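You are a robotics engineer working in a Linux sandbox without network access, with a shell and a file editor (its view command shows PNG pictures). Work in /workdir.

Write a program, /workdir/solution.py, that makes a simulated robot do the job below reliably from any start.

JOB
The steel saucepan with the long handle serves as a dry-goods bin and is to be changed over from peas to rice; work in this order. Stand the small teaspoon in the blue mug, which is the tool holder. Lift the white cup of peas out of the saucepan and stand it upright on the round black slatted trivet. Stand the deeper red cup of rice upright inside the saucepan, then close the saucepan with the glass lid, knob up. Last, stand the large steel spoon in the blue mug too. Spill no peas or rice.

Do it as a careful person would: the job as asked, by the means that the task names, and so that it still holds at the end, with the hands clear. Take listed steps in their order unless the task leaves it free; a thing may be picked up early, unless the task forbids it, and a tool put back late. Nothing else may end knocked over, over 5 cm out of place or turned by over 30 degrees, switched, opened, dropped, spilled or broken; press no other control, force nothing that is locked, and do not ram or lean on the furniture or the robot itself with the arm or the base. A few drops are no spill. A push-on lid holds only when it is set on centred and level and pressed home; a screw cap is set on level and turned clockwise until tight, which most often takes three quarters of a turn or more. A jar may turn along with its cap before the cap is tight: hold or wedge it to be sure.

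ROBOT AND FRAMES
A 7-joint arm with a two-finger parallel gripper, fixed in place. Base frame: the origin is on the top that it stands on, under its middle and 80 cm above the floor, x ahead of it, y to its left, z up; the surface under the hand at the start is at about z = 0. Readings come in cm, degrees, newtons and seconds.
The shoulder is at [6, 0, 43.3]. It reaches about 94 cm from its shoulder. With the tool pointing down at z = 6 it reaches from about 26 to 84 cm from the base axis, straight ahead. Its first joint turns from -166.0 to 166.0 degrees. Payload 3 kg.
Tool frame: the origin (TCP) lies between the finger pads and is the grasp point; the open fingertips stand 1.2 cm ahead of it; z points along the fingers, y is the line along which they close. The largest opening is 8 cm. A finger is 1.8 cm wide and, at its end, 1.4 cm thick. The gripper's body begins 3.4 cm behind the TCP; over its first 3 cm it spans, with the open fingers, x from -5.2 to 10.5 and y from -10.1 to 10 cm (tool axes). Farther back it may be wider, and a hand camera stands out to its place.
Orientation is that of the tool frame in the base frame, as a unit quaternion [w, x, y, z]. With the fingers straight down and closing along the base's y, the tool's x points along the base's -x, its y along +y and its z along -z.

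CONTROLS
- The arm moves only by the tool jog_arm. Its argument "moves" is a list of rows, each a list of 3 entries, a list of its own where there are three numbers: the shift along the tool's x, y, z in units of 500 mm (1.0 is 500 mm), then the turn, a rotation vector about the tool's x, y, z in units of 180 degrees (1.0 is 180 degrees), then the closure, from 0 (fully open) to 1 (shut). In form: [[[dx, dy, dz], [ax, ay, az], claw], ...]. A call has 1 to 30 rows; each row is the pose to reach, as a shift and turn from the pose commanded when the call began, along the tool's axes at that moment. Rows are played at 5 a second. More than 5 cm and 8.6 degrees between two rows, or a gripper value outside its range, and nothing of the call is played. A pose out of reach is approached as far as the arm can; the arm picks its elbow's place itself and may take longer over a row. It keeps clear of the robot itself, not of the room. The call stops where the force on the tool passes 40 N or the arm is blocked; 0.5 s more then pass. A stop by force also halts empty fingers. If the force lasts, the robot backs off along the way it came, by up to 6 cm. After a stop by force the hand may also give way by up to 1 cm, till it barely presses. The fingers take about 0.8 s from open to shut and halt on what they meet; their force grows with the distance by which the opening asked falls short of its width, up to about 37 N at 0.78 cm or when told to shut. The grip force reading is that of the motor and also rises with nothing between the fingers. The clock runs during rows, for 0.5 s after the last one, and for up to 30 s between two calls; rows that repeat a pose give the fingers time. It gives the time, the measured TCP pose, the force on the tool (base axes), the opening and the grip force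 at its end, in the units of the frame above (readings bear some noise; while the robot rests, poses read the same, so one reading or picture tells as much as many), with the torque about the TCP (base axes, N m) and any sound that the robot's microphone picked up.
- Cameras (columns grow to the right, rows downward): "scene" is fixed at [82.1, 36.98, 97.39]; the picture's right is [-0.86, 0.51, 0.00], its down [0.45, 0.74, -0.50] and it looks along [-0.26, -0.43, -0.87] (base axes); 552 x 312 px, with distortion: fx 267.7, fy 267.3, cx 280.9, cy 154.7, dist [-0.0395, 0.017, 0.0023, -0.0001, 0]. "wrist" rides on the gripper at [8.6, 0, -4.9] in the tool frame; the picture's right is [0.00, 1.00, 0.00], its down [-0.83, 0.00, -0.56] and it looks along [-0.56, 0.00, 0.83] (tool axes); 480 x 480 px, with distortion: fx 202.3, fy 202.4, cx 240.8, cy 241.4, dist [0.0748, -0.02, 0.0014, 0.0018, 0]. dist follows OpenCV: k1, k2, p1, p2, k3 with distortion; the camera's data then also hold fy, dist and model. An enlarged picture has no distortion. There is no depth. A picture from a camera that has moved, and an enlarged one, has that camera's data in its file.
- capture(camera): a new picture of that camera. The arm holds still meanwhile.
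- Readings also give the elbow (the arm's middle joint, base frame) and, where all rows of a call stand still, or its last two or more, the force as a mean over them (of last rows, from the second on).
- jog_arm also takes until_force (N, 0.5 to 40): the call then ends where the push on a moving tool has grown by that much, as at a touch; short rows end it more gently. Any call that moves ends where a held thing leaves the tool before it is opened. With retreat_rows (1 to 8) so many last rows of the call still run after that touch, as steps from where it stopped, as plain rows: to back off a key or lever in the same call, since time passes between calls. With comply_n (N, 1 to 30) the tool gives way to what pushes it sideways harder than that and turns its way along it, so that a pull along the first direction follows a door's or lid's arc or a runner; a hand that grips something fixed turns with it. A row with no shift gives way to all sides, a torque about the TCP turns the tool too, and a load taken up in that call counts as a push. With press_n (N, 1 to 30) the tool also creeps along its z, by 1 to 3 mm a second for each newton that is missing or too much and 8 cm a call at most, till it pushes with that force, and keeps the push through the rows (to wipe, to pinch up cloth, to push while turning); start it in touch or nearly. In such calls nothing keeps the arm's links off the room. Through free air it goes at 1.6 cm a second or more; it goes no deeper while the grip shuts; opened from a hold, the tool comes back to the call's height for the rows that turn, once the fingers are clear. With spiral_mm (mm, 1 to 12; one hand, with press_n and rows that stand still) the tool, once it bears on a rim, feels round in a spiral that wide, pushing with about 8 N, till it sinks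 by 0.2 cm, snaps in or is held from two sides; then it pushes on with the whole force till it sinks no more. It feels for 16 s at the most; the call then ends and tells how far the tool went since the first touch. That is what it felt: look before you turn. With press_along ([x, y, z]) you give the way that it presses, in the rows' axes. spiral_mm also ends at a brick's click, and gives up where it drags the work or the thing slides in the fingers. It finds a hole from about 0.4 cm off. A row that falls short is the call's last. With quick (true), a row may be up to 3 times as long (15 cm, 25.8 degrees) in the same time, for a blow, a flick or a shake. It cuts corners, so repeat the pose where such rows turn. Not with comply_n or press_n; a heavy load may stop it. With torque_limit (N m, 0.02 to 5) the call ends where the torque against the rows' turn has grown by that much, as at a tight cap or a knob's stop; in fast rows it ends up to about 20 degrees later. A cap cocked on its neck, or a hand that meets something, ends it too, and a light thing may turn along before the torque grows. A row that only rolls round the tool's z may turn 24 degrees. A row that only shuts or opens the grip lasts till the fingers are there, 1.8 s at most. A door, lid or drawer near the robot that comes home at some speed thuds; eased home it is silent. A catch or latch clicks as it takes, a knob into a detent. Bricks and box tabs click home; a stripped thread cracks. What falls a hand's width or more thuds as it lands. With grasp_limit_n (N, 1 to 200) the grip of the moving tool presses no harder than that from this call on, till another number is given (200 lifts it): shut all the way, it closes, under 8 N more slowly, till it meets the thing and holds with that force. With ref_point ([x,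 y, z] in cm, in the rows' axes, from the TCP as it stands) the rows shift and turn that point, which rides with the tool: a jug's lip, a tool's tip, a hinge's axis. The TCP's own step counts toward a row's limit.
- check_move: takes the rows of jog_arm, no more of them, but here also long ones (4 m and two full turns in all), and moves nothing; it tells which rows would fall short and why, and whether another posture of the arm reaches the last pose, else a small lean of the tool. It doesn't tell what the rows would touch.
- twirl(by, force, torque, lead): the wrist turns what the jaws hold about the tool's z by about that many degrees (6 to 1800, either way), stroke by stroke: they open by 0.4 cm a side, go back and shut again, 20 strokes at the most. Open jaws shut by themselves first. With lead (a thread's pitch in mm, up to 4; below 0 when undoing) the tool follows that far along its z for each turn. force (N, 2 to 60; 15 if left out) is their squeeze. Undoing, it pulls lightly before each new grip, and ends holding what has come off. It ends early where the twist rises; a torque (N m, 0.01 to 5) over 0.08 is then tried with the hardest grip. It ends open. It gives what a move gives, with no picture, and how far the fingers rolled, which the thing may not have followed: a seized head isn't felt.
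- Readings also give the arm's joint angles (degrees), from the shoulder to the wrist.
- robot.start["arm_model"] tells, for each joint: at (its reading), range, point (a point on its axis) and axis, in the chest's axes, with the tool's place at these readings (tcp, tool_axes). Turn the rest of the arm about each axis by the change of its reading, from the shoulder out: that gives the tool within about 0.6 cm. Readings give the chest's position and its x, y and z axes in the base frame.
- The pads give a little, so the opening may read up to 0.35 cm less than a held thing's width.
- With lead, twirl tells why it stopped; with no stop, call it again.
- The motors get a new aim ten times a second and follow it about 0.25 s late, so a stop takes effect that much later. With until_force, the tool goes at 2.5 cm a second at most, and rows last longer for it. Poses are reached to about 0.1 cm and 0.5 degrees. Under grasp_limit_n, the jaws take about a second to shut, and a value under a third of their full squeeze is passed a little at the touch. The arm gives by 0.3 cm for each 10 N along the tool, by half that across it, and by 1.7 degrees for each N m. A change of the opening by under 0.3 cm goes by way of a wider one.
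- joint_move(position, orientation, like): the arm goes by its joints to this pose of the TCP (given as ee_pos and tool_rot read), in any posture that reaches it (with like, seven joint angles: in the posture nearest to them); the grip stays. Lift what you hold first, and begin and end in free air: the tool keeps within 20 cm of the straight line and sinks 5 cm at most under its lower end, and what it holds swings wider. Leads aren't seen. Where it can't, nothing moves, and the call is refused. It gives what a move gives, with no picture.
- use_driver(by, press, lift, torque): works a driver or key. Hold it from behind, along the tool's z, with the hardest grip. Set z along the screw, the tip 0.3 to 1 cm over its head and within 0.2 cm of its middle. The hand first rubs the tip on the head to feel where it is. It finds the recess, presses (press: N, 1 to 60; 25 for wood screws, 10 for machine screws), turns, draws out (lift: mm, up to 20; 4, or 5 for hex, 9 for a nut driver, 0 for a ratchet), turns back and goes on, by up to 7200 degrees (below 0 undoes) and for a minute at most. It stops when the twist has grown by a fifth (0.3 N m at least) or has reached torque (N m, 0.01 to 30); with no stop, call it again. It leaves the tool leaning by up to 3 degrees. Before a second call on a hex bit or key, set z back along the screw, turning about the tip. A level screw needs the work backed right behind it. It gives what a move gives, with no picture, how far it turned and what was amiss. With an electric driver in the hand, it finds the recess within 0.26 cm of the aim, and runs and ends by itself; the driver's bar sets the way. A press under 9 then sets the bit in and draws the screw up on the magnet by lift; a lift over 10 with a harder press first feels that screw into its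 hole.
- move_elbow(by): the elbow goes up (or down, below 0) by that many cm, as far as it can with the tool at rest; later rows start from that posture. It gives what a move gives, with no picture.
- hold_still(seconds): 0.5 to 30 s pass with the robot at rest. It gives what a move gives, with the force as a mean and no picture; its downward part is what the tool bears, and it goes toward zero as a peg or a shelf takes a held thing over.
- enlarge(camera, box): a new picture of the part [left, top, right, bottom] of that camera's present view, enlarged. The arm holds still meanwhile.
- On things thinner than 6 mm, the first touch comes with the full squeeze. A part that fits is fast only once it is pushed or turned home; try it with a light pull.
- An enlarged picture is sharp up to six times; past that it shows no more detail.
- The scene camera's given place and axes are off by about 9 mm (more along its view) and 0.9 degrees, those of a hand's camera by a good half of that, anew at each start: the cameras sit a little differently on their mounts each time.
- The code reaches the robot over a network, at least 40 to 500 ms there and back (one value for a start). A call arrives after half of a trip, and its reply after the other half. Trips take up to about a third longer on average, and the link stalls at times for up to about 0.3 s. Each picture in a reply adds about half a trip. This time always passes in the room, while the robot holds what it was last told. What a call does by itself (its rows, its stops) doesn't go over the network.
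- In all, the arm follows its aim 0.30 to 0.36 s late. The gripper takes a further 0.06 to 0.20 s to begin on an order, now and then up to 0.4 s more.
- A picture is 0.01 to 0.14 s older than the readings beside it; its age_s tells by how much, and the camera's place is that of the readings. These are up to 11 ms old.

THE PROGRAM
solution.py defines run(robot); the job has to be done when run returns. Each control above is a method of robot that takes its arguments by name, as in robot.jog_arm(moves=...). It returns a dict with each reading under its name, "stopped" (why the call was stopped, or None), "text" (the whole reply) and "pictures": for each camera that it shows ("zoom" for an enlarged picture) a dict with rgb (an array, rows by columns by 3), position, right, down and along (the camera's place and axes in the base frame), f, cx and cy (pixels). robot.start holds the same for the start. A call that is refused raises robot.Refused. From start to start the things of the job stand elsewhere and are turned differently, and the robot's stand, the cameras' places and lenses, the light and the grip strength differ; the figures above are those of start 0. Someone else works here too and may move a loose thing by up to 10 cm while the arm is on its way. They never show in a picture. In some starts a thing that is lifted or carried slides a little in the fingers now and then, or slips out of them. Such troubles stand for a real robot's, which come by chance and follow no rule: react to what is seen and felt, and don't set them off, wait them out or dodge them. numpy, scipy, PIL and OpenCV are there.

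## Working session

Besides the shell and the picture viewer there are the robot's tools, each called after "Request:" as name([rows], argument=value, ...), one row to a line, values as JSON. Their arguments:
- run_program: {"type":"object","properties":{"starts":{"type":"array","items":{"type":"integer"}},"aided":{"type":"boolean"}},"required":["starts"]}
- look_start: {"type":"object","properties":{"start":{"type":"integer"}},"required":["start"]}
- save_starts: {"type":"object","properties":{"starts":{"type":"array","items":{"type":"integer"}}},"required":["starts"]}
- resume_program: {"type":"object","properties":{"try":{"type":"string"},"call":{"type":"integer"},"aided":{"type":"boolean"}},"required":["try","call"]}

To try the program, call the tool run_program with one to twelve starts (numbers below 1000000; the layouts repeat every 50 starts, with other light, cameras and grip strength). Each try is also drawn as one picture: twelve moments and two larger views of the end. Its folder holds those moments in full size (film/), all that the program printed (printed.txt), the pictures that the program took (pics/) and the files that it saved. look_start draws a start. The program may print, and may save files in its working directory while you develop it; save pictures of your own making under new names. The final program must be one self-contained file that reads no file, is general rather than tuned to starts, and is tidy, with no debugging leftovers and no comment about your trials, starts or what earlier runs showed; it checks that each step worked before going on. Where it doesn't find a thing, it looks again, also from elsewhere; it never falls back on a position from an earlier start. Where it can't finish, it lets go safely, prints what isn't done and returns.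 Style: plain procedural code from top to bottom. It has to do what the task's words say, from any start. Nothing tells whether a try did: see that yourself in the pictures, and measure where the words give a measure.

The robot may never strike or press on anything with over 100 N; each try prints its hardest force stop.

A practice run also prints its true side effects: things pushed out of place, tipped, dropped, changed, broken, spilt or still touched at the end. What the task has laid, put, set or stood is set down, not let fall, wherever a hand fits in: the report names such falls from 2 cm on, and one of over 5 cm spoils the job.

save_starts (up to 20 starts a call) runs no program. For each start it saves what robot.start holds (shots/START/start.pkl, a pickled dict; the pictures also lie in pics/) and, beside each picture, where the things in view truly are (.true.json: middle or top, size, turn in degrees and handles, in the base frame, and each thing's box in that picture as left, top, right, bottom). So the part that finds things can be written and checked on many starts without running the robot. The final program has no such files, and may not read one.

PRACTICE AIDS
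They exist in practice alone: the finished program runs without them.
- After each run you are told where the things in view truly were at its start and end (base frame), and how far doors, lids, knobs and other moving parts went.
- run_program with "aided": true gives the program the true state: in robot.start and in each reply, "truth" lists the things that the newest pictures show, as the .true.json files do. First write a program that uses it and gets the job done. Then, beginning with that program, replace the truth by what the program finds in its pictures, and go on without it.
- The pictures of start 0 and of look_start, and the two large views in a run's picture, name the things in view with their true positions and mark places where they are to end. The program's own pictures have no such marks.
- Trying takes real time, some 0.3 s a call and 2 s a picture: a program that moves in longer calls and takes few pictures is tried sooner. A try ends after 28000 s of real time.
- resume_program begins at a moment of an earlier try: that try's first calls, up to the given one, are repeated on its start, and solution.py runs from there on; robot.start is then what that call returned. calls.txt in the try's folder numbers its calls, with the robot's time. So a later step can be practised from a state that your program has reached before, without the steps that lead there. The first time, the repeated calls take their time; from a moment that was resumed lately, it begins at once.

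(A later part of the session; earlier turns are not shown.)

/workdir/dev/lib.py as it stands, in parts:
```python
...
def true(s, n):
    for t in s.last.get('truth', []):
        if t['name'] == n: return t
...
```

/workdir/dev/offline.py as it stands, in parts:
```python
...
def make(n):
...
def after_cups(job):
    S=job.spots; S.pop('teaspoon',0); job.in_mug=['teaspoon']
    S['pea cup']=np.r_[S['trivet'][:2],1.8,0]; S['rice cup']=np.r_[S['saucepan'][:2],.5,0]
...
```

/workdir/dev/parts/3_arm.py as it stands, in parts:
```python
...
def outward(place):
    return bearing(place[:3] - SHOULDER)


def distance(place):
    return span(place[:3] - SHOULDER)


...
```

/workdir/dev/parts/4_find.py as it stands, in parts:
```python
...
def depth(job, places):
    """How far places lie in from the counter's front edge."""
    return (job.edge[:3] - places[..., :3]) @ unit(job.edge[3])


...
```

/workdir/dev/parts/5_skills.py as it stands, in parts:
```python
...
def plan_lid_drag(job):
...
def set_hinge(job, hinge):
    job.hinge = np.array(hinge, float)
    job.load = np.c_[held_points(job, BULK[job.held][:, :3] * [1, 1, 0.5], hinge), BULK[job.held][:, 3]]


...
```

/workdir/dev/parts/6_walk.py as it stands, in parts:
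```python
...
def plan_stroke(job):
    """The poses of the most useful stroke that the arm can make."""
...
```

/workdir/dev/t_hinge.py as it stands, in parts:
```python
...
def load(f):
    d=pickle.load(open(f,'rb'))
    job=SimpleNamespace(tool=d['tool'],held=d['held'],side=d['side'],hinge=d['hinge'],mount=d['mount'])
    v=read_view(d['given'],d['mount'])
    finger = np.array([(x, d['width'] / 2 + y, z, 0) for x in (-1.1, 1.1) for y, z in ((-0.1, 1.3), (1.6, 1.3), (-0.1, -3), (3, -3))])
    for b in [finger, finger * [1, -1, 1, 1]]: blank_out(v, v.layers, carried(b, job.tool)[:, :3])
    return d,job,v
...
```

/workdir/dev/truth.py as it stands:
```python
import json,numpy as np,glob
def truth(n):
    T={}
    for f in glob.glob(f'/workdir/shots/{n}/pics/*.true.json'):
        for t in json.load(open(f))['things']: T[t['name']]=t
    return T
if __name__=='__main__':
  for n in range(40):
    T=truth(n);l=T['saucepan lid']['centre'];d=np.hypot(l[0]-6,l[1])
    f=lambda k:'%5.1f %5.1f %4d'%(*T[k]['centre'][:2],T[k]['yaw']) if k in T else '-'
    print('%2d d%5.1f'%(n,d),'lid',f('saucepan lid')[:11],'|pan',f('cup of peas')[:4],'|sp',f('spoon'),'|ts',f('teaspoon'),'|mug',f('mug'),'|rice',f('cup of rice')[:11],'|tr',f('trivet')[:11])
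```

```bash
cd /workdir && cat dev/parts/6_walk.py dev/parts/7_run.py
```

```text
# ---------------------------------------------------------------- a lid beyond the hand's reach
#
# The large spoon, held by its bowl, walks it closer: the handle's end slips under the rim, twists to raise it, and
# swings the lid about its far edge, to the left and to the right by turns.

SKIRT = 8.05    # the radius of the ring on which the lid stands
SLIDE_OFF = 0.5    # how far the lid slides down the handle in a stroke
TWIST = -35    # of the handle, which raises its right edge
LOOKING_LEAN = 45    # of the hand, at which its camera sees both the handle's end and the lid
HANDLE_END = ring(0.6, 0, 24) + [-8.9, 0, 0]


def wedge_pose(job, edge, toward, heading, pitch, lean=LOOKING_LEAN, twist=0.0):
    """The pose in which the handle's end rests on the counter, with its foremost point towards a bearing at the edge."""
    hinge = np.r_[-pitch - lean, job.hinge[1:]]
    frame = turning(UP, heading) @ turning([0, 1, 0], pitch) @ turning([1, 0, 0], twist) @ turning([0, 1, 0], hinge[0])
    frame = frame * [1, -1, -1]
    end = held_points(job, HANDLE_END, hinge) @ frame.T
    front = end[np.argmax(end @ unit(toward))]
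    return pose_with_axes(np.r_[edge[:2] - front[:2], -end[:, 2].min()], frame, heading + 180)


def plan_wait_at_lid(job):
    """Poses that set the handle's end down in front of the lid."""
    lid, plans = job.spots["lid"], []
    for aside, radius in product((-30, -20, -10, 0, 10), (14, 18, 22)):
        heading = outward(lid) + aside
        edge = lid[:3] - radius * unit(heading)
        tool = wedge_pose(job, edge, heading, heading, 22)
        if depth(job, edge) > 2 and in_reach(tool) and clearance(job, [tool], 4) > 1:
            plans.append((abs(aside + 10) + radius, [shifted(tool, 5 * UP), tool]))
    return choose(job, plans)


def stroke_poses(job, toward, swing, heading, lean, shy):
    """The poses of one stroke, which comes at the lid's middle along a bearing and then swings that bearing round."""
    far_edge = job.spots["lid"][:3] + SKIRT * unit(toward)
    # How much of the swing is done, how far the handle's end is from the lid's ring, its pitch, how much it is twisted.
    stages = [(0, 3, 20, 0), (0, 2, 17, 0), (0, shy, 17, 0), (0, shy, 17, 0.5), (0, shy, 17, 1), (0.33, shy / 2, 17, 1),
              (0.67, 0, 17, 1), (1, 0, 17, 1), (1, 0.05, 17, 0.5), (1, 0.15, 17, 0), (1, 3, 17, 0), (1, 4, 22, 0)]
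    for done, back, pitch, twisted in stages:
        way = toward + swing * done
        yield wedge_pose(job, far_edge - (2 * SKIRT + back) * unit(way), way, heading, pitch,
                         lean if back < 4 else LOOKING_LEAN, TWIST * twisted)


def remoteness(job, centre):
    """A cost for the lid's place: far away, or off the free lane along the counter's front."""
    crowding = max(0, 3 - gap(np.array([[*centre[:3], 9]]), obstacles(job, ["lid"])))
    return distance(centre) + 0.04 * (depth(job, centre) - 10) ** 2 + 2 * crowding


def plan_stroke(job):
    """The poses of the most useful stroke that the arm can make."""
    centre, ahead = job.spots["lid"][:3], outward(job.spots["lid"])
    strokes = []
    for toward, swing in product(ahead + np.arange(-90, 91, 5), (-28, -18, 18, 28)):
        after = centre + (SKIRT + SLIDE_OFF) * unit(toward) - SKIRT * unit(toward + swing)
        inward = depth(job, centre + SKIRT * unit(toward) - 20 * unit(toward + np.array([0, swing])))
        if inward.min() > 0.8 and inward.max() < 26 and 5 < depth(job, after) < 18 and distance(after) < distance(centre) + 0.35:
            cost = remoteness(job, after)
            for heading, shy in product(ahead + np.arange(-40, 41, 5), (0, 0.3) if distance(centre) > 107 else (0,)):
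                slant = heading - toward - np.array([0, swing])    # positive: the raised edge is the inner one
                if slant.min() > -36 and slant.max() < 55:
                    strokes += [(cost + 1.5 * shy + max(0, abs(slant - 10).max() - 20) / 60 + lean / 60, toward, swing, heading, lean, shy)
                                for lean in (25, 35, 45)]
    for _, *stroke in sorted(strokes):
        if all(in_reach(tool, spare=0.1, wrist_turn=175) for tool in stroke_poses(job, *stroke)):
            poses = list(stroke_poses(job, *stroke))
            if clearance(job, poses, 4) > 0.1 and arm_can(job, poses[:1] + poses[2:8]):
                job.stroke = (round(stroke[0] - ahead), stroke[1], round(stroke[2] - ahead) + stroke[4], stroke[3], (centre + (SKIRT + SLIDE_OFF) * unit(stroke[0]) - SKIRT * unit(stroke[0] + stroke[1])).round(1))
                return poses
    return None


def measure_resting_spoon(job, view):
    """See where the fingers have the bowl, while the handle's end rests on the counter."""
    outline, frame = OUTLINES[job.held][0], axes(job.tool)
    edge = np.vstack([outline[-19:-1], outline[:19]])
    pinches, angles = np.linspace(13, 20, 15), np.arange(-85, -45, 0.25)
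    heights = held_points(job, HANDLE_END, [(angle, pinch, 0) for pinch in pinches for angle in angles]) @ frame[2] + job.tool[2]
    resting = angles[abs(heights.min(1)).reshape(len(pinches), -1).argmin(1)]

    def hinges(trials):
        return np.c_[np.interp(trials[:, 0], pinches, resting), trials]

    best, score = climb([view], lambda trials: [job.tool[:3] + held_points(job, edge, hinges(trials)) @ frame.T],
                        job.hinge[1:], (0.15, 0.5), 7)
    set_hinge(job, hinges(np.array([best if score > SEEN else job.hinge[1:]]))[0])
    return score > SEEN


def walk_lid(job):
    short = np.clip(distance(job.spots["lid"]) - 107.2, 0, 1.25)    # made up for by a grip at the very corner of the pads
    hold = Hold((-1,), BOWL_MIDDLE + 0.4 * short, -62, 0.6 * short)
    if job.held and (job.hinge[0] > 0 or job.attempt % 3 == 2):
        lay_down(job, hold)
    if not job.held:
        take_spoon(job, "large spoon", hold)
    _, rest = line_up(job, "lid", plan_wait_at_lid)
    go(job, rest, step=1)
    farthest = distance(job.spots["lid"]) + 1.5
    for _ in range(40):
        grip(job, 1)
        go(job, rest, step=0.8, rest=2)
        grip(job)
        view = look(job)
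        measure_resting_spoon(job, view)
        if not sight(job, [view], "lid", 12, (0,)):
            raise Trouble("the lid is not in sight of the spoon")
        if distance(job.spots["lid"]) < 91:
            return
        poses = distance(job.spots["lid"]) < farthest and plan_stroke(job)
        if not poses:
            break
        *poses, rest = poses
        leaning = pose(job.tool, job.tool[3], poses[0][4])
        go(job, leaning, shifted(leaning, 2 * UP), shifted(poses[0], 2.5 * UP), step=2, turn=6)
        go(job, *poses[:5], step=0.7, turn=5)
        go(job, *poses[5:], step=0.7, turn=6)
    raise Trouble("the lid is beyond the reach of the spoon")


# ---------------------------------------------------------------- the job

TRIES = 14


def close_saucepan(job):
    if job.held != "lid":
        fetch_lid(job)
        take(job, "lid", line_up(job, "lid", plan_knob_grasp), 7.0)
    set_down(job, "saucepan", LID_SEAT, 5, 7.0)
    locate(job, "lid")
    if not stands_on(job, "lid", "saucepan", LID_SEAT, 0.7):
        raise Trouble("the lid does not sit squarely on the saucepan")


def fetch_lid(job):
    """Bring the lid to where the hand reaches its knob."""
    for _ in range(6):
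        if distance(job.spots["lid"]) > 90 and not plan_lid_drag(job):
            walk_lid(job)
        if job.held:
            lay_down(job, HOLDS_FOR_MUG[job.held])
        if plan_knob_grasp(job):
            return
        drag(job, "lid", 10, plan_lid_drag)


def back_off(job):
    if job.tool[2] < 30:
        jog(job, shifted(job.tool, 6 * UP), step=1.5)
    if not job.held:
        job.opening = 8.0
        jog(job, shifted(job.tool, (6 if job.tool[2] < 20 else 0) * UP), grasp_limit_n=FULL_GRIP)


def let_go(job):
    """Put down what the hand holds, and take the hand clear."""
    back_off(job)
    if job.held in SPOON_SCALE:
        lay_down(job, HOLDS_FOR_MUG[job.held])
    elif job.held:
        travel(job, shifted(job.grasp[0], 3 * UP))
        touch(job, shifted(job.grasp[0], -1.2 * UP), 4)
        release(job, job.reply["grip_width"] + 2)
        withdraw(job, 4 * UP)


def carry_out(job, step, *details):
    """Try a step until it has worked; False if it never does."""
    for job.attempt in range(TRIES):
        try:
            if job.attempt:
                back_off(job)
            if job.spots:
                straighten_arm(job)
            step(job, *details)
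            return True
        except (Trouble, job.robot.Refused) as trouble:
            print(f"Trouble: {trouble}.")
    return False


def run(robot):
    job = SimpleNamespace(robot=robot, mount=np.zeros(6), spots={}, in_mug=[], held=None, load=None, opening=8.0)
    joints = robot.start["joint angles"]
    note(job, robot.start, joints[0] + joints[2] - joints[6])
    steps = [("looking over the counter", survey),
             ("teaspoon into the mug", stand_spoon, "teaspoon"),
             ("pea cup onto the trivet", move_cup, "pea cup", "trivet", TRIVET_TOP, 5),
             ("rice cup into the saucepan", move_cup, "rice cup", "saucepan", PAN_FLOOR, 11),
             ("lid onto the saucepan", close_saucepan),
             ("large spoon into the mug", stand_spoon, "large spoon")]
    while steps and carry_out(job, *steps[0][1:]):
        steps.pop(0)
    if steps:
        carry_out(job, let_go)
        print(f"Not done: {', '.join(step[0] for step in steps)}.")
```

```bash
cd /workdir && cat dev/offline.py dev/t_strokes.py dev/fk.py dev/log.py dev/build.sh dev/ed.py; cat dev/v.sh dev/q.sh dev/w.sh dev/slips.sh dev/pic.py dev/plot.py; ls runs | tail -12
```

```text
import sys; sys.path.insert(0,'/workdir'); sys.path.insert(0,'/workdir/dev')
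import numpy as np, importlib.util
src=''.join(open(f).read() for f in sorted(__import__('glob').glob('/workdir/dev/parts/*.py')))
M={}; exec(compile(src,'parts','exec'),M); globals().update({k:v for k,v in M.items() if not k.startswith('__')})
M['arm_can']=lambda job,stops: True
M['choose']=lambda job,plans: min(plans,key=lambda p:p[0])[1] if plans else None
from truth import truth
def make(n):
    T=truth(n); c=lambda k,z=0: np.r_[T[k]['centre'][:2],z,0.]
    S={}
    S['pea cup']=c('cup of peas',.5); S['saucepan']=c('cup of peas'); S['rice cup']=c('cup of rice'); S['lid']=c('saucepan lid'); S['trivet']=c('trivet')
    S['mug']=c('mug')-1.9*np.r_[unit(np.float64(T['mug']['yaw'])),0]
    for a,b in (('large spoon','spoon'),('teaspoon','teaspoon')): S[a]=np.r_[T[b]['centre'][:2],0,T[b]['yaw']]
    across=T['saucepan']['yaw']+180.
    job=SimpleNamespace(spots=S,in_mug=[],held=None,load=None,opening=8.,attempt=0,tool=pose([60,0,40],45),edge=np.r_[S['saucepan'][:3]+32.85*unit(np.float64(across)),across])
    S['mug'][3]=T['mug']['yaw']; job.mugyaw=T['mug']['yaw']
    return job
def after_cups(job):
    S=job.spots; S.pop('teaspoon',0); job.in_mug=['teaspoon']
    S['pea cup']=np.r_[S['trivet'][:2],1.8,0]; S['rice cup']=np.r_[S['saucepan'][:2],.5,0]
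def after_lid(job): job.spots['lid']=np.r_[job.spots['saucepan'][:2],9.1,0]
def way(job,name):
    if plan_pinch(job,name,HOLDS_FOR_MUG[name]): return '.'
    return 'd' if plan_spoon_drag(job,name) else 'X'
import sys,time; sys.path.insert(0,'/workdir/dev')
from offline import *
for n in map(int,sys.argv[1:]):
    job=make(n); after_cups(job); job.held='large spoon'; job.side=-1; d=distance(job.spots['lid']); set_hinge(job,[-67,15.8+1.1*np.clip(d-107.2,0,1.25),0])
    print(n,'%.1f'%d,end=': '); t=time.time()
    for k in range(25):
        if distance(job.spots['lid'])<91: break
        p=plan_stroke(job)
        if not p: print('X',job.spots['lid'][:2],end=' '); break
        print('%d,%d,%g,%d'%job.stroke[:4],end=' '); job.spots['lid'][:3]=job.stroke[4]
    print('|',k,round(time.time()-t),'s',flush=True)
import sys,json,glob,pickle; sys.path.insert(0,'/workdir/dev')
from offline import *
AM=pickle.load(open('/workdir/shots/25/start.pkl','rb'))['arm_model']
def fk(q):
    P=np.array(AM['point'],float)+[0,0,43.3]; A=np.array(AM['axis'],float); A/=np.linalg.norm(A,axis=1)[:,None]
    for j in range(7):
        R=turning(A[j],q[j]-AM['at'][j]); P[j+1:]=P[j]+(P[j+1:]-P[j])@R.T; A[j+1:]=A[j+1:]@R.T
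    return P,A
def rows(pat):
    for f in sorted(glob.glob(f'/workdir/runs/{pat}/joints.txt')):
        for l in open(f):
            n,ch,p,qq,q,e=json.loads(l); w,x,y,z=qq
            yield f.split('/')[-2],n,ch,pose_with_axes(p,Rotation.from_quat([x,y,z,w]).as_matrix(),180),np.array(q)


# ======== development wrapper (not part of the final program)
import sys as _sys, time as _time, json as _json
_LOG = open("log.txt", "w"); _J = open("joints.txt", "w"); _T = {}; _N = [0]
def L(*a):
    print(*a, file=_LOG, flush=True)
def _r(v, n=1): return np.round(np.asarray(v, float), n).tolist()
class _Spy:
    def __init__(s, robot): s._r = robot; s.start = robot.start; s.Refused = robot.Refused
    def __getattr__(s, name):
        f = getattr(s._r, name)
        def call(**k):
            r = f(**k); _N[0] += 1
            fr = _sys._getframe(1); chain = []
            while fr and len(chain) < 5: chain.append(fr.f_code.co_name); fr = fr.f_back
            chain = [c for c in chain if c not in ('jog', 'go', 'carry_out', '_run', 'run', 'w')]
            if name == 'check_move':
                if "every row is in reach" not in r['text']: L(_N[0], 'check', chain[2:3], r['text'][:170].replace('\n', ' '))
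                return r
            ch = []
            if 'joint angles' in r and name != 'capture': print(_json.dumps([_N[0], '<'.join(chain[:2]), r['ee_pos'], r['tool_rot'], r['joint angles'], r['elbow']]), file=_J, flush=True)
            for t in r.get('truth', []):
                if t['name'] in ('teaspoon', 'spoon', 'mug', 'cup of peas', 'cup of rice', 'saucepan', 'saucepan lid', 'trivet'):
                    v = (t['centre'], t['yaw'], t['tilt'])
                    o = _T.get(t['name'])
                    if o is None or np.abs(np.subtract(o[0], v[0])).max() > .15 or abs(o[2] - v[2]) > 1: ch.append(f"{t['name']}{v}".replace(' ', '')); _T[t['name']] = v
            if name == 'jog_arm':
                L(_N[0], '<'.join(chain[:2]), {a: b for a, b in k.items() if a not in ('moves', 'press_along')} or '', _r(r['ee_pos'], 2), 'F', _r(r['contact_force']), 'w', r['grip_width'], ('f%.1f' % r['finger_force'] if 0.4 < r['finger_force'] < 30 else ''), ('J%s' % np.round(r['joint angles']).astype(int).tolist() if 'travel' in chain[:1] and abs(r['joint angles'][2]) > 45 else ''), r['stopped'] or '', 'OOR' if 'out of reach' in r['text'] else '', [l for l in r['text'].split('\n') if 'sound' in l or 'heard' in l] or '', *ch)
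            else: L(_N[0], name, *ch)
            return r
        return call
def TRUE(name): return _T.get(name)
def _wrap(name, show):
    f = globals()[name]
    def w(*a, **k):
        t = _time.time(); r = f(*a, **k); L('   *', name, show(a, r), '%.1fs' % (_time.time() - t)); return r
    globals()[name] = w
_wrap('search', lambda a, r: (a[1], _r(r[0], 2), round(float(r[1]), 2)))
_wrap('read_survey', lambda a, r: (r, _r(a[0].mount, 2), _r(a[0].edge)))
_wrap('climb', lambda a, r: 0) if 0 else 0
_wrap('measure_hinge', lambda a, r: _r(a[0].hinge, 2))
_wrap('measure_resting_spoon', lambda a, r: (bool(r), _r(a[0].hinge, 2)))
_wrap('plan_stroke', lambda a, r: r and a[0].stroke)
for _n in [n for n in list(globals()) if n.startswith('plan_') and n != 'plan_stroke']:
    _wrap(_n, lambda a, r: r and [_r(p) for p in r[1:]] if isinstance(r, list) else r)
_run = run
def run(robot):
    _run(_Spy(robot))
#!/bin/bash
cd /workdir; cat dev/parts/*.py "$@" > solution.py; python3 -m py_compile solution.py && wc -l solution.py
G,V,A,F,S,W,R=['/workdir/dev/parts/'+n for n in ('1_geometry.py','2_vision.py','3_arm.py','4_find.py','5_skills.py','6_walk.py','7_run.py')]
def sub(p, a, b):
    s=open(p).read(); assert s.count(a)==1, (p,s.count(a),a); open(p,'w').write(s.replace(a,b))
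def fn(p, name, text):
    """replace a top-level function"""
    import re
    s=open(p).read(); m=re.search(r'^def %s\(.*?(?=^\n\n\S|\Z)'%name, s, re.S|re.M); assert m, name
    open(p,'w').write(s[:m.start()]+text.lstrip('\n')+s[m.end():])
#!/bin/bash
# view a log: v.sh RUN [from-regex] [lines]
f=$(ls -d /workdir/runs/$1*|head -1)/log.txt
sed -e 's/stopped in row \([0-9]*\): the force on the tool changed by as much as was asked; the commanded pose now lies on the row.s line, as far along as the tool got/TOUCH r\1/' -e "s/'grasp_limit_n': /g/; s/'until_force': /u/; s/'press_n': /p/; s/, /,/g; s/  */ /g" $f | grep -v '^[0-9]* capture$' | sed -n "/${2:-read_survey}/,\$p" | head -${3:-70} | cut -c1-${4:-200}
#!/bin/bash
# compact view of a log: q.sh RUN [from-regex] [lines] [width]
/workdir/dev/v.sh "$1" "${2:-read_survey}" 2000 ${4:-170} | grep -v -E 'plan_.*\[\[|check \[|move_elbow$|^[0-9]* (travel|withdraw|back_off|pinch_lightly)[^(JO]*$' | sed -E 's/ F \[[^]]*\]//; s/<[a-z_]*//; s/ [0-9.]*s$//; s/stopped in row [0-9]*: //; s/; the commanded pose is now the measured one//' | head -${3:-70}
#!/bin/bash
# strokes of a run: seen?, hinge, width, lid seen, stroke, then the lid's tilt/push at lift
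for r in "$@"; do for d in /workdir/runs/$r*; do echo "== $d"; /workdir/dev/v.sh $(basename $d) read_survey 9000 400 | python3 -c "
import sys,re
out='';w='';tilt='';lid=None;st=None;on=False
for l in sys.stdin:
    l=l.strip()
    m=re.search(r' w ([\d.]+)',l)
    if m: w=m.group(1)
    m=re.search(r'saucepanlid\(\[([-\d.]+),([-\d.]+),([\d.]+)\],[-\d.]+,(\d+)',l)
    pass
    if 'measure_rest' in l:
        on=True; print(out); m=re.search(r'\((\w)\w*,\[[-\d.]+,(.*)\]',l); out='%s %s w%s'%(m.group(1),m.group(2),w)
    elif on and 'search (\'lid' in l: m=re.search(r'lid.,\[([-\d.]*),([-\d.]*),',l); out+=' L%.1f,%.1f'%(float(m.group(1)),float(m.group(2)))
    elif 'plan_stroke' in l: out+=' '+re.sub(r'.*stroke ','',l).replace('array','').replace(',0. ]','').replace(' ','').replace(',([',' >').split(')')[0]
    elif 'walk_lid' in l and re.search('stopped|OOR|TOUCH',l): out+='\n   !'+re.sub(r'; the commanded.*?one','',l)[:200]
print(out)"; done; done
#!/bin/bash
for r in "$@"; do echo "== $r"; /workdir/dev/v.sh $r read_survey 3000 260 | grep -E '^[0-9]* (grip<pinch|pinch_lightly.* f[0-9]|take_spoon<[a-z_]* \[)|left the tool|its limit' | sed -E 's/ F \[[^]]*\]//; s/; the commanded pose is now the measured one//; s/stopped in//; s/<[a-z_]*//; s/the held thing //; s/\(the readings.*stop\)//; s/ \[[-0-9.]*,[-0-9.]*,/ [z /' | cut -c1-130; done
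import sys,glob,re
# pic.py RUN call... -> file names of the captures at those call numbers
d=sorted(glob.glob('/workdir/runs/%s*'%sys.argv[1]))[0]
caps=[int(l.split()[0]) for l in open(d+'/calls.txt') if 'capture' in l]
files=sorted(glob.glob(d+'/pics/*_wrist.png'),key=lambda f:int(re.findall(r'(\d+)_wrist',f)[0]))[1:]
for c in sys.argv[2:]:
    k=min(range(len(caps)),key=lambda i:abs(caps[i]-int(c))); print(files[k])
import cv2, numpy as np
def draw(M, job, poses=None, title=''):
    s=5; im=np.full((60*s,115*s,3),255,np.uint8)
    R=M['turning']([0,0,1.],90-job.edge[3])
    px=lambda p:(int(((R@np.r_[p[:2],0])[0]-12)*s),int((20-(R@np.r_[p[:2],0])[1])*s))
    for c in M['obstacles'](job): cv2.circle(im,px(c),max(1,int(c[3]*s)),(0,0,0),1)
    y=px(job.edge)[1]; cv2.line(im,(0,y),(999,y),(0,0,255),1)
    cv2.circle(im,px(np.array([6.,0])),int(77.5*s),(0,180,0),1)
    if poses:
        for p in poses[1:]:
            for b in M['carried'](M['HAND'],p)[:-3]: cv2.circle(im,px(b),1,(255,0,0),-1)
            cv2.circle(im,px(p),3,(255,0,255),-1)
    cv2.putText(im,title,(3,12),0,.45,(0,0,0),1); cv2.rectangle(im,(0,0),(115*s-1,60*s-1),(128,128,128),1)
    return im
056_start18
056_start21
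056_start22
056_start24
056_start25
056_start26
056_start5
057_start21
058_start14
058_start18
058_start21
058_start25
```

```bash
cd /workdir && python3 dev/truth.py 2>&1 | head -60
```

```text
 0 d 85.2 lid  91.0   5.1 |pan  67. |sp  65.5   7.0  106 |ts  70.4  -6.0   -3 |mug  83.8 -22.1 -116 |rice  49.4 -23.4 |tr  28.8   2.9
 1 d 84.8 lid  90.8   0.3 |pan  57. |sp  59.3   4.5  143 |ts  76.0   4.2  -95 |mug  75.0 -22.8  -90 |rice  40.6 -30.6 |tr  28.5   0.3
 2 d113.1 lid 119.1  -0.5 |pan  77. |sp  80.0  -6.5    2 |ts  85.3   1.9    6 |mug  92.5 -19.9  -86 |rice  60.0 -20.8 |tr  45.6   5.2
 3 d 90.3 lid  96.3   1.9 |pan  62. |sp  61.3   2.1  -75 |ts  74.0   3.0  180 |mug  80.0 -22.8  -90 |rice  44.2 -11.2 |tr  25.9   2.2
 4 d100.3 lid 106.3   2.9 |pan  67. |sp  57.8   5.1   73 |ts  70.7   9.7  -37 |mug  85.0 -22.8  -90 |rice  51.0 -13.0 |tr  33.6   0.1
 5 d109.3 lid 115.3   2.8 |pan  67. |sp  69.7  -0.1  180 |ts  84.1   4.9   88 |mug  85.0 -22.8  -90 |rice  49.4 -26.3 |tr  33.8  -7.7
 6 d 92.1 lid  98.1   0.8 |pan  57. |sp  66.1  -5.4   -5 |ts  60.9   8.6   43 |mug  75.7 -19.5  -87 |rice  41.6 -18.1 |tr  26.7   0.7
 7 d 96.5 lid 102.5   0.3 |pan  62. |sp  64.7  -0.1  180 |ts  70.3   9.3 -149 |mug  77.5 -21.0 -103 |rice  45.2 -20.5 |tr  27.1   7.4
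 8 d 87.5 lid  93.5   0.9 |pan  57. |sp  51.5  -1.4  -21 |ts  73.3  -1.5   92 |mug  73.2 -19.3  -73 |rice  41.3 -26.4 |tr  29.6   1.5
 9 d 83.3 lid  89.3   1.6 |pan  57. |sp  55.2   2.9   78 |ts  69.3   5.9   62 |mug  75.0 -22.8  -90 |rice  39.3 -18.4 |tr  40.0   3.0
10 d 93.2 lid  99.1   5.1 |pan  52. |sp  60.1  -4.8   11 |ts  81.6  -0.4 -116 |mug  68.0 -22.0   93 |rice  34.4 -20.6 |tr  26.8   1.4
11 d 81.6 lid  87.5   4.6 |pan  47. |sp  49.7   0.0 -180 |ts  65.8  -1.1  -92 |mug  65.0 -22.8  -90 |rice  31.0 -13.0 |tr  30.0   3.0
12 d105.5 lid  74.2  80.5 |pan  60. |sp  57.5  50.4   43 |ts  53.7  58.0 -135 |mug  76.2  44.0  -45 |rice  50.1  19.8 |tr  15.7  22.9
13 d 90.6 lid  96.5   4.0 |pan  57. |sp  56.9   3.4  -50 |ts  79.3   5.7   79 |mug  75.0 -22.8  -90 |rice  41.7 -33.6 |tr  26.2   2.5
14 d108.1 lid 114.0   3.3 |pan  77. |sp  69.3   4.2 -125 |ts  82.1   0.0  -79 |mug  92.3 -25.1  -92 |rice  59.5 -21.8 |tr  40.1   2.4
15 d 79.5 lid  85.4   3.1 |pan  47. |sp  56.6   9.0   -7 |ts  54.9   0.2   -4 |mug  64.0 -19.5   83 |rice  29.4 -23.8 |tr  26.8   6.0
16 d 88.4 lid  94.4   1.0 |pan  62. |sp  70.6  -3.6  -12 |ts  65.9   4.9  -11 |mug  80.0 -22.8  -90 |rice  46.5 -16.4 |tr  41.6   3.0
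17 d 79.2 lid  85.2   1.5 |pan  47. |sp  49.7  -0.1  180 |ts  56.6  11.9    9 |mug  63.4 -18.3  -93 |rice  30.5 -24.8 |tr  25.7   5.3
18 d 98.9 lid 104.8   4.8 |pan  67. |sp  70.4  -2.6  -21 |ts  78.6   8.7 -167 |mug  85.0 -22.8  -90 |rice  51.0 -13.0 |tr  29.4   4.8
19 d102.9 lid 108.8   4.0 |pan  67. |sp  65.2   4.8  105 |ts  79.7  -3.5  -10 |mug  85.2 -21.4   94 |rice  51.2 -19.7 |tr  31.4   2.0
20 d 84.4 lid  90.4  -0.7 |pan  57. |sp  55.0   4.9   42 |ts  73.5  -0.8   86 |mug  75.0 -22.8  -90 |rice  41.2 -26.8 |tr  31.6   5.9
21 d 87.9 lid  93.8   3.6 |pan  57. |sp  64.3   9.8  176 |ts  69.0   3.0  180 |mug  72.3 -16.6   98 |rice  40.4 -16.1 |tr  34.9   3.7
22 d101.6 lid 107.6   1.8 |pan  62. |sp  82.4  -4.4  163 |ts  65.3   9.7 -142 |mug  80.0 -22.8  -90 |rice  46.0 -26.0 |tr  24.9   5.4
23 d 87.5 lid  93.5   1.6 |pan  57. |sp  53.0   4.1   48 |ts  77.5   3.3   91 |mug  73.6 -20.0   80 |rice  41.0 -13.0 |tr  29.4   5.7
24 d 83.3 lid  89.2   3.8 |pan  47. |sp  50.8  -2.5   24 |ts  55.7   7.4  176 |mug  63.6 -22.0   97 |rice  30.1 -31.4 |tr  24.1   5.0
25 d104.3 lid  76.4  76.9 |pan  53. |sp  39.0  42.4  140 |ts  64.8  53.9   61 |mug  67.3  36.1 -134 |rice  38.2  19.8 |tr  21.7  29.2
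26 d 85.7 lid  91.7  -1.3 |pan  57. |sp  72.2   2.4   74 |ts  50.7   8.1   10 |mug  71.3 -22.6   91 |rice  39.3 -23.2 |tr  25.9   3.4
27 d110.6 lid 116.6   3.2 |pan  77. |sp  79.7  -0.1  180 |ts  86.8   5.8  171 |mug  93.5 -19.2    3 |rice  62.1 -14.4 |tr  38.7   2.1
28 d110.2 lid 116.2   1.8 |pan  77. |sp  79.7  -0.1  180 |ts  89.0   3.0  180 |mug  91.5 -10.7   85 |rice  61.1 -30.8 |tr  42.8  -7.1
29 d 89.6 lid  95.6   1.2 |pan  57. |sp  56.3   5.1  -98 |ts  75.2   4.6   91 |mug  74.8 -16.1   87 |rice  41.0 -13.0 |tr  32.4   5.1
30 d 86.7 lid  92.7   0.6 |pan  47. |sp  53.3  -4.4  -15 |ts  75.0   4.3  -30 |mug  62.9 -22.8 -180 |rice  29.7 -18.1 |tr  25.4   4.5
31 d107.6 lid 113.5   4.3 |pan  67. |sp  68.1  -3.6    7 |ts  79.0   3.0  180 |mug  85.0 -22.8  -90 |rice  49.4 -16.9 |tr  33.0   1.5
32 d104.0 lid 109.9   5.2 |pan  57. |sp  53.6   4.6  -89 |ts  82.1   3.3    1 |mug  74.2 -16.2 -109 |rice  40.5 -16.2 |tr  36.0   4.1
33 d107.4 lid 113.4   2.0 |pan  62. |sp  68.1  -5.3    2 |ts  63.2   3.4    7 |mug  79.0 -19.8  -71 |rice  46.0 -13.0 |tr  30.6   3.9
34 d 90.9 lid  96.9   1.9 |pan  62. |sp  60.8   5.8   95 |ts  74.1   5.2   85 |mug  80.0 -22.8  -90 |rice  45.8 -11.5 |tr  26.8   4.9
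35 d 91.9 lid  97.9   0.4 |pan  57. |sp  59.7  -0.1  180 |ts  57.3   7.7  157 |mug  74.2 -19.4  -82 |rice  41.2 -20.3 |tr  27.0   4.2
36 d 96.5 lid 102.5   2.8 |pan  67. |sp  55.9   2.3 -119 |ts  75.7   9.8 -158 |mug  85.0 -22.8  -90 |rice  49.9 -24.4 |tr  26.8   1.6
37 d110.8 lid 116.8   0.0 |pan  77. |sp  79.7  -0.1  180 |ts  81.8  10.2  -18 |mug  93.4 -11.4   68 |rice  61.0 -13.0 |tr  50.4   4.9
38 d 87.9 lid  93.8   5.0 |pan  57. |sp  54.5   7.7   25 |ts  73.0   7.2   98 |mug  73.6 -21.5   -3 |rice  39.3 -29.9 |tr  26.4  -5.1
39 d 85.6 lid  91.5   3.0 |pan  62. |sp  52.8   2.9  -72 |ts  70.1  11.6    2 |mug  79.3 -24.1  -84 |rice  44.7 -21.7 |tr  26.5  -0.6
```

```bash
cd /workdir; cat dev/t_spat.py | head -60; ls shots/27/pics shots/27; python3 -c "
import json
for f in ['shots/27/pics/000_scene.true.json']:
    T=json.load(open(f))
    for t in (T if isinstance(T,list) else T.get('things',T)): print(t)
"; ls runs/042_start14/pics | head -30
```

```text
def run(robot):
    robot = _Spy(robot)
    job = SimpleNamespace(robot=robot, mount=np.zeros(6), spots={}, in_mug=[], held=None, load=None, opening=8.0)
    joints = robot.start["joint angles"]
    note(job, robot.start, joints[0] + joints[2] - joints[6])
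    go(job, shifted(job.tool, (52 - job.tool[2]) * UP))
    px = 77
    for b in (-60, -90, -120):
        jog(job, pose(42 * unit(b) + 52 * UP, b))
    for p, yaw, lean in (((px - 102, -22, 45), -90, 0), ((px - 104, -30, 38), -180, 0), ((px - 106, -14, 30), -90, 12)):
        jog(job, pose(p, yaw, -lean * unit(yaw)))
        r = robot.capture(camera="wrist")
        L(r["text"][:0], [(t["name"], t["centre"], t.get("size"), t["yaw"]) for t in r["truth"]])
shots/27:
pics
start.pkl

shots/27/pics:
000_scene.json
000_scene.png
000_scene.true.json
000_wrist.json
000_wrist.png
000_wrist.true.json
{'name': 'teaspoon', 'centre': [86.8, 5.8, 0.7], 'size': [14.0, 2.9, 1.4], 'yaw': 171.0, 'tilt': 0, 'foot_top_z': [0.0, 1.4], 'handles': [[88.7, 5.5, 0.7]], 'box': [247, 191, 280, 206]}
{'name': 'mug', 'centre': [93.5, -19.2, 4.8], 'size': [11.6, 7.8, 9.5], 'yaw': 3.0, 'tilt': 0, 'foot_top_z': [0.0, 9.5], 'handles': [[98.8, -18.9, 5.6]], 'box': [208, 146, 235, 172]}
{'name': 'cup of peas', 'centre': [77.0, -19.0, 4.3], 'size': [9.6, 9.4, 7.5], 'yaw': 180.0, 'tilt': 0, 'foot_top_z': [0.5, 8.0], 'box': [242, 135, 264, 153]}
{'name': 'trivet', 'centre': [38.7, 2.1, 0.9], 'size': [18.0, 18.0, 1.8], 'yaw': 62.0, 'tilt': 0, 'foot_top_z': [0.0, 1.8], 'box': [328, 134, 366, 161]}
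{'name': 'cup of rice', 'centre': [62.1, -14.4, 4.3], 'size': [9.0, 8.8, 8.5], 'yaw': 0.0, 'tilt': 0, 'foot_top_z': [0.0, 8.5], 'box': [277, 128, 297, 151]}
{'name': 'saucepan', 'centre': [77.0, -27.4, 4.9], 'size': [34.4, 17.8, 9.7], 'yaw': -90.0, 'tilt': 0, 'foot_top_z': [0.0, 9.7], 'handles': [[77.0, -38.3, 8.5]], 'box': [227, 111, 273, 167]}
{'name': 'saucepan lid', 'centre': [116.6, 3.2, 2.9], 'size': [18.0, 18.0, 5.8], 'yaw': 62.0, 'tilt': 0, 'foot_top_z': [0.0, 5.8], 'handles': [[116.6, 3.2, 5.2]], 'box': [165, 210, 215, 255]}
{'name': 'spoon', 'centre': [79.7, -0.1, 0.9], 'size': [18.9, 3.9, 1.8], 'yaw': 180.0, 'tilt': 0, 'foot_top_z': [0.0, 1.8], 'handles': [[82.4, -0.1, 0.8]], 'box': [252, 171, 290, 193]}
{'name': 'skimmer', 'centre': [26.3, -38.5, 24.2], 'size': [35.7, 12.6, 15.5], 'yaw': 149.0, 'tilt': 3, 'foot_top_z': [15.6, 32.8], 'box': [285, 45, 353, 75]}
{'name': 'aluminium pot', 'centre': [35.0, -41.5, 18.4], 'size': [25.0, 25.0, 11.2], 'yaw': 180.0, 'tilt': 0, 'foot_top_z': [12.8, 24.0], 'box': [277, 55, 325, 92]}
{'name': 'quail egg', 'centre': [32.8, -46.3, 20.3], 'size': [3.4, 2.7, 2.7], 'yaw': -171.0, 'tilt': 36, 'foot_top_z': [18.1, 22.6], 'box': [295, 63, 301, 68]}
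{'name': 'quail egg', 'centre': [37.2, -40.8, 18.1], 'size': [3.4, 2.7, 2.7], 'yaw': -32.0, 'tilt': 163, 'foot_top_z': [16.2, 20.0]}
{'name': 'quail egg', 'centre': [36.8, -45.9, 20.0], 'size': [3.4, 2.7, 2.7], 'yaw': 25.0, 'tilt': 171, 'foot_top_z': [18.3, 21.6], 'box': [290, 67, 296, 72]}
{'name': 'quail egg', 'centre': [34.6, -44.6, 19.0], 'size': [3.4, 2.7, 2.7], 'yaw': -111.0, 'tilt': 54, 'foot_top_z': [16.6, 21.4], 'box': [295, 68, 300, 73]}
{'name': 'quail egg', 'centre': [39.7, -42.7, 18.5], 'size': [3.4, 2.7, 2.7], 'yaw': -31.0, 'tilt': 107, 'foot_top_z': [16.7, 20.4]}
{'name': 'quail egg', 'centre': [34.4, -41.9, 17.7], 'size': [3.4, 2.7, 2.7], 'yaw': 29.0, 'tilt': 144, 'foot_top_z': [15.5, 19.8]}ls: cannot access 'runs/042_start14/pics': No such file or directory
```

Request:
look_start(start=27)

```text
time_s: 0.0
ee_pos: [34.6, -34.8, 40.36]
tool_rot: [0.0, 0.001, 1.0, 0.0]
contact_force: [-0.1, 0.0, -0.6]
ft_torque: [0.03, -0.02, -0.01]
grip_width: 7.99
finger_force: 0.0
joint angles: [-49.2, -14.8, -1.4, 139.3, -0.4, 55.6, -50.2]
elbow: [5.5, 0.3, 75.87]
chest position: [0.01, 0.01, 43.29]
chest axes: [[1.0, -0.0004, 0.0], [0.0004, 1.0, 0.0], [0.0, 0.0, 1.0]]
pictures: runs/059_start27/pics/000_scene.png, runs/059_start27/pics/000_wrist.png
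```

```bash
cd /workdir && python3 -c "
from PIL import Image
a=Image.open('runs/059_start27/pics/000_scene.png'); print(a.size); a=Image.open('shots/27/pics/000_scene.png'); a.resize((1656,936),Image.LANCZOS).save('dev/a.png')"; ls runs/042_start14 runs/042_start14/* | head -40; cat runs/042_start14/log.txt | cut -c1-900
```

```text
(552, 312)
runs/042_start14/calls.txt
runs/042_start14/film.png
runs/042_start14/log.txt
runs/042_start14/printed.txt
runs/042_start14/solution.py

runs/042_start14:
calls.txt
film.png
log.txt
printed.txt
solution.py
1 <module><_run_code  [27.45, -36.16, 52.06] F [-0.4, -0.5, -0.1] w 7.99      teaspoon([82.1,0.0,0.7],-79.0,0) mug([92.3,-25.1,4.8],-92.0,0) cupofpeas([77.0,-19.0,4.3],180.0,0) trivet([40.1,2.4,0.9],-8.0,0) cupofrice([59.5,-21.8,4.3],30.0,0) saucepan([77.0,-27.4,4.9],-90.0,0) saucepanlid([114.0,3.3,2.9],135.0,0) spoon([69.3,4.2,0.9],-125.0,0)
2 <module><_run_code  [21.15, -36.35, 51.95] F [0.2, 0.1, -0.4] w 7.99     
3 <module><_run_code  [-0.02, -41.85, 51.76] F [-0.3, 1.1, -0.5] w 7.99     
4 <module><_run_code  [-21.1, -36.65, 52.28] F [-0.8, -0.4, -0.1] w 7.99     
5 <module><_run_code  [-24.88, -21.99, 45.2] F [-0.6, 0.3, 0.4] w 7.99     
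6 capture
 [('teaspoon', [82.1, 0.0, 0.7], [14.0, 2.9, 1.4], -79.0), ('mug', [92.3, -25.1, 4.8], [11.6, 7.8, 9.5], -92.0), ('cup of peas', [77.0, -19.0, 4.3], [9.6, 9.4, 7.5], 180.0), ('trivet', [40.1, 2.4, 0.9], [18.0, 18.0, 1.8], -8.0), ('cup of rice', [59.5, -21.8, 4.3], [9.0, 8.8, 8.5], 30.0), ('saucepan', [77.0, -27.4, 4.9], [34.4, 17.8, 9.7], -90.0), ('saucepan lid', [114.0, 3.3, 2.9], [18.0, 18.0, 5.8], 135.0), ('spoon', [69.3, 4.2, 0.9], [18.9, 3.9, 1.8], -125.0), ('lid', [-25.0, -16.0, 13.1], [2.7, 2.7, 1.1], 170.0), ('single cream carton', [-25.0, -16.0, 6.7], [5.7, 5.7, 13.3], 170.0), ('green casserole', [-45.0, -26.5, 6.6], [31.6, 23.0, 13.1], -168.0)]
7 <module><_run_code  [-26.87, -30.04, 37.74] F [0.1, -0.8, -0.1] w 7.99     
8 capture
```

View /workdir/dev/a.png

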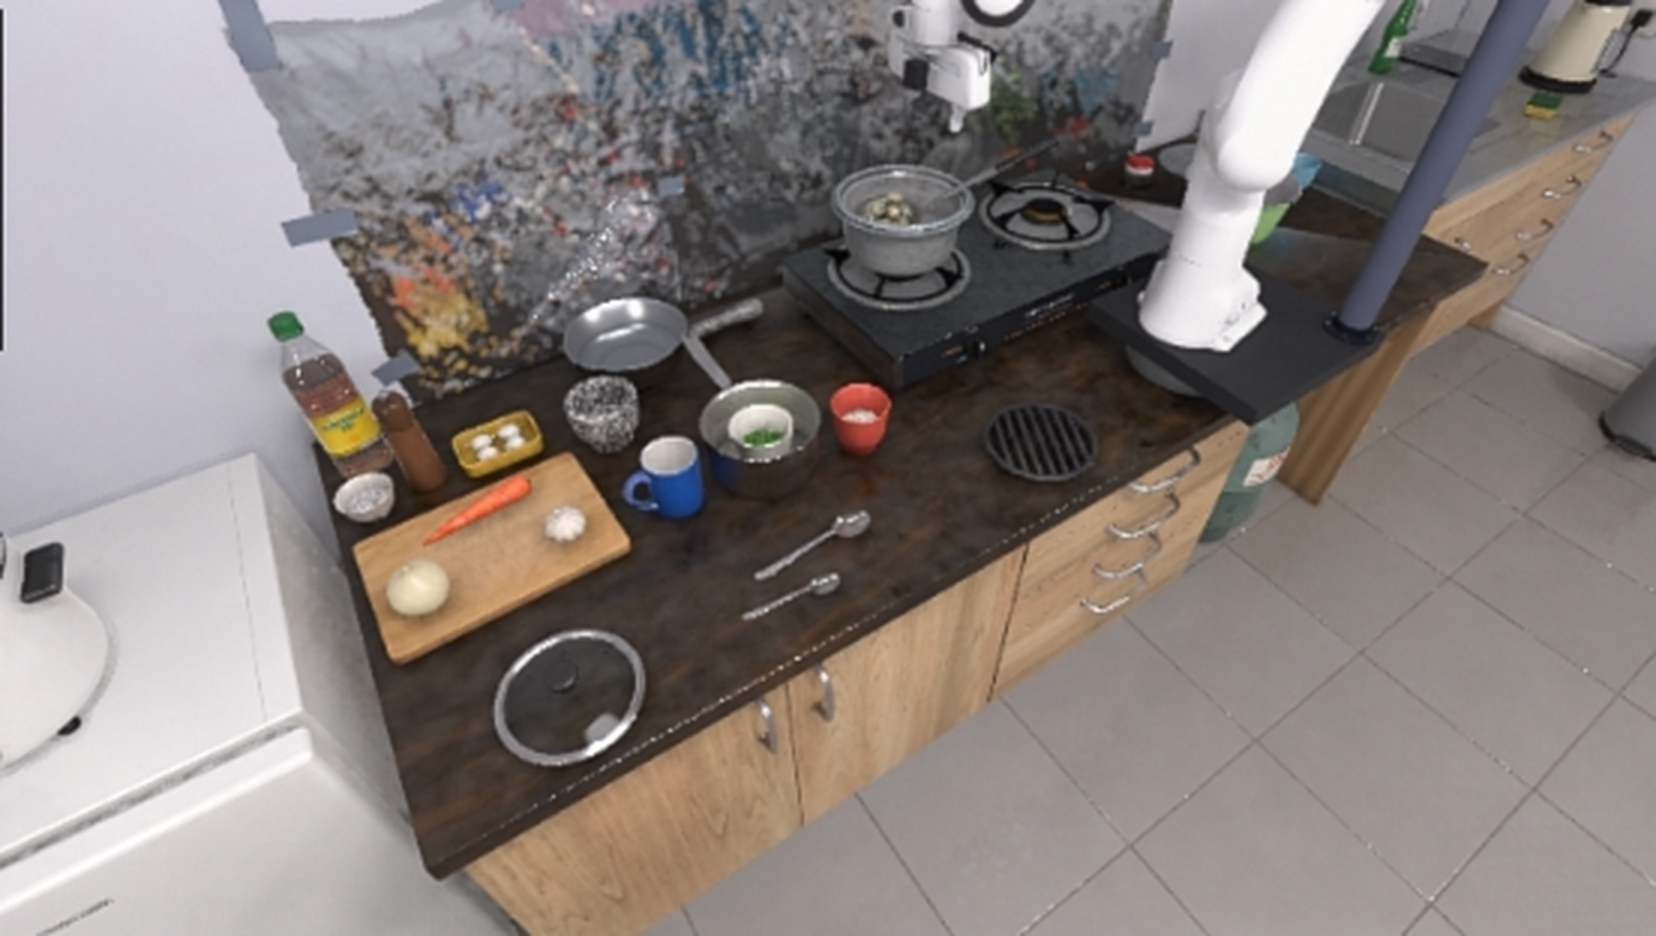

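```bash
cd /workdir
cat > /tmp/s.py <<'E'
import sys,time; sys.path.insert(0,'/workdir/dev')
from offline import *
for n in map(int,sys.argv[1:]):
    job=make(n); after_cups(job); job.held='large spoon'; job.side=-1; d=distance(job.spots['lid']); set_hinge(job,[-67,15.8+1.1*np.clip(d-107.2,0,1.25),0])
    print(n,'%.1f'%d, 'mug',job.spots['mug'].round(1),'depth %.1f'%depth(job,job.spots['mug']),'out %.1f'%outward(job.spots['lid']), job.edge.round(1))
    for k in range(25):
        if distance(job.spots['lid'])<91: break
        t=time.time(); p=plan_stroke(job)
        if not p: print('X',job.spots['lid'][:2],bool(plan_lid_drag(job))); break
        job.spots['lid'][:3]=job.stroke[4]; print('  %d,%d,%g,%d'%job.stroke[:4],'d %.1f depth %.1f'%(distance(job.spots['lid']),depth(job,job.spots['lid'])),'%.1fs'%(time.time()-t),flush=True)
E
python3 /tmp/s.py 32 > /tmp/o1 & python3 /tmp/s.py 12 > /tmp/o2; wait; cat /tmp/o1 /tmp/o2
```

```text
32 104.0 mug [  74.8  -14.4    0.  -109. ] depth 28.3 out 2.9 [57.  13.8  0.  90. ]
  -40,28,-10,35 d 102.8 depth 12.5 0.2s
  -60,28,-10,45 d 100.3 depth 15.7 1.2s
  -65,18,-10,35 d 98.5 depth 17.5 6.7s
X [104.4  -3.7] False
12 105.5 mug [ 74.9  45.3   0.  -45. ] depth 34.8 out 49.7 [ 37.6  57.2   0.  135. ]
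  -50,28,0,45 d 103.6 depth 13.1 0.3s
  30,-28,-5,25 d 103.0 depth 9.2 2.2s
  -45,28,-5,25 d 101.5 depth 13.0 0.2s
  -65,28,-15,45 d 98.7 depth 16.0 0.9s
  15,-18,-15,25 d 99.0 depth 13.3 4.3s
  -70,28,-20,45 d 96.0 depth 16.1 0.6s
  -75,18,-25,45 d 93.8 depth 17.6 3.1s
X [72.  66.7] False
```

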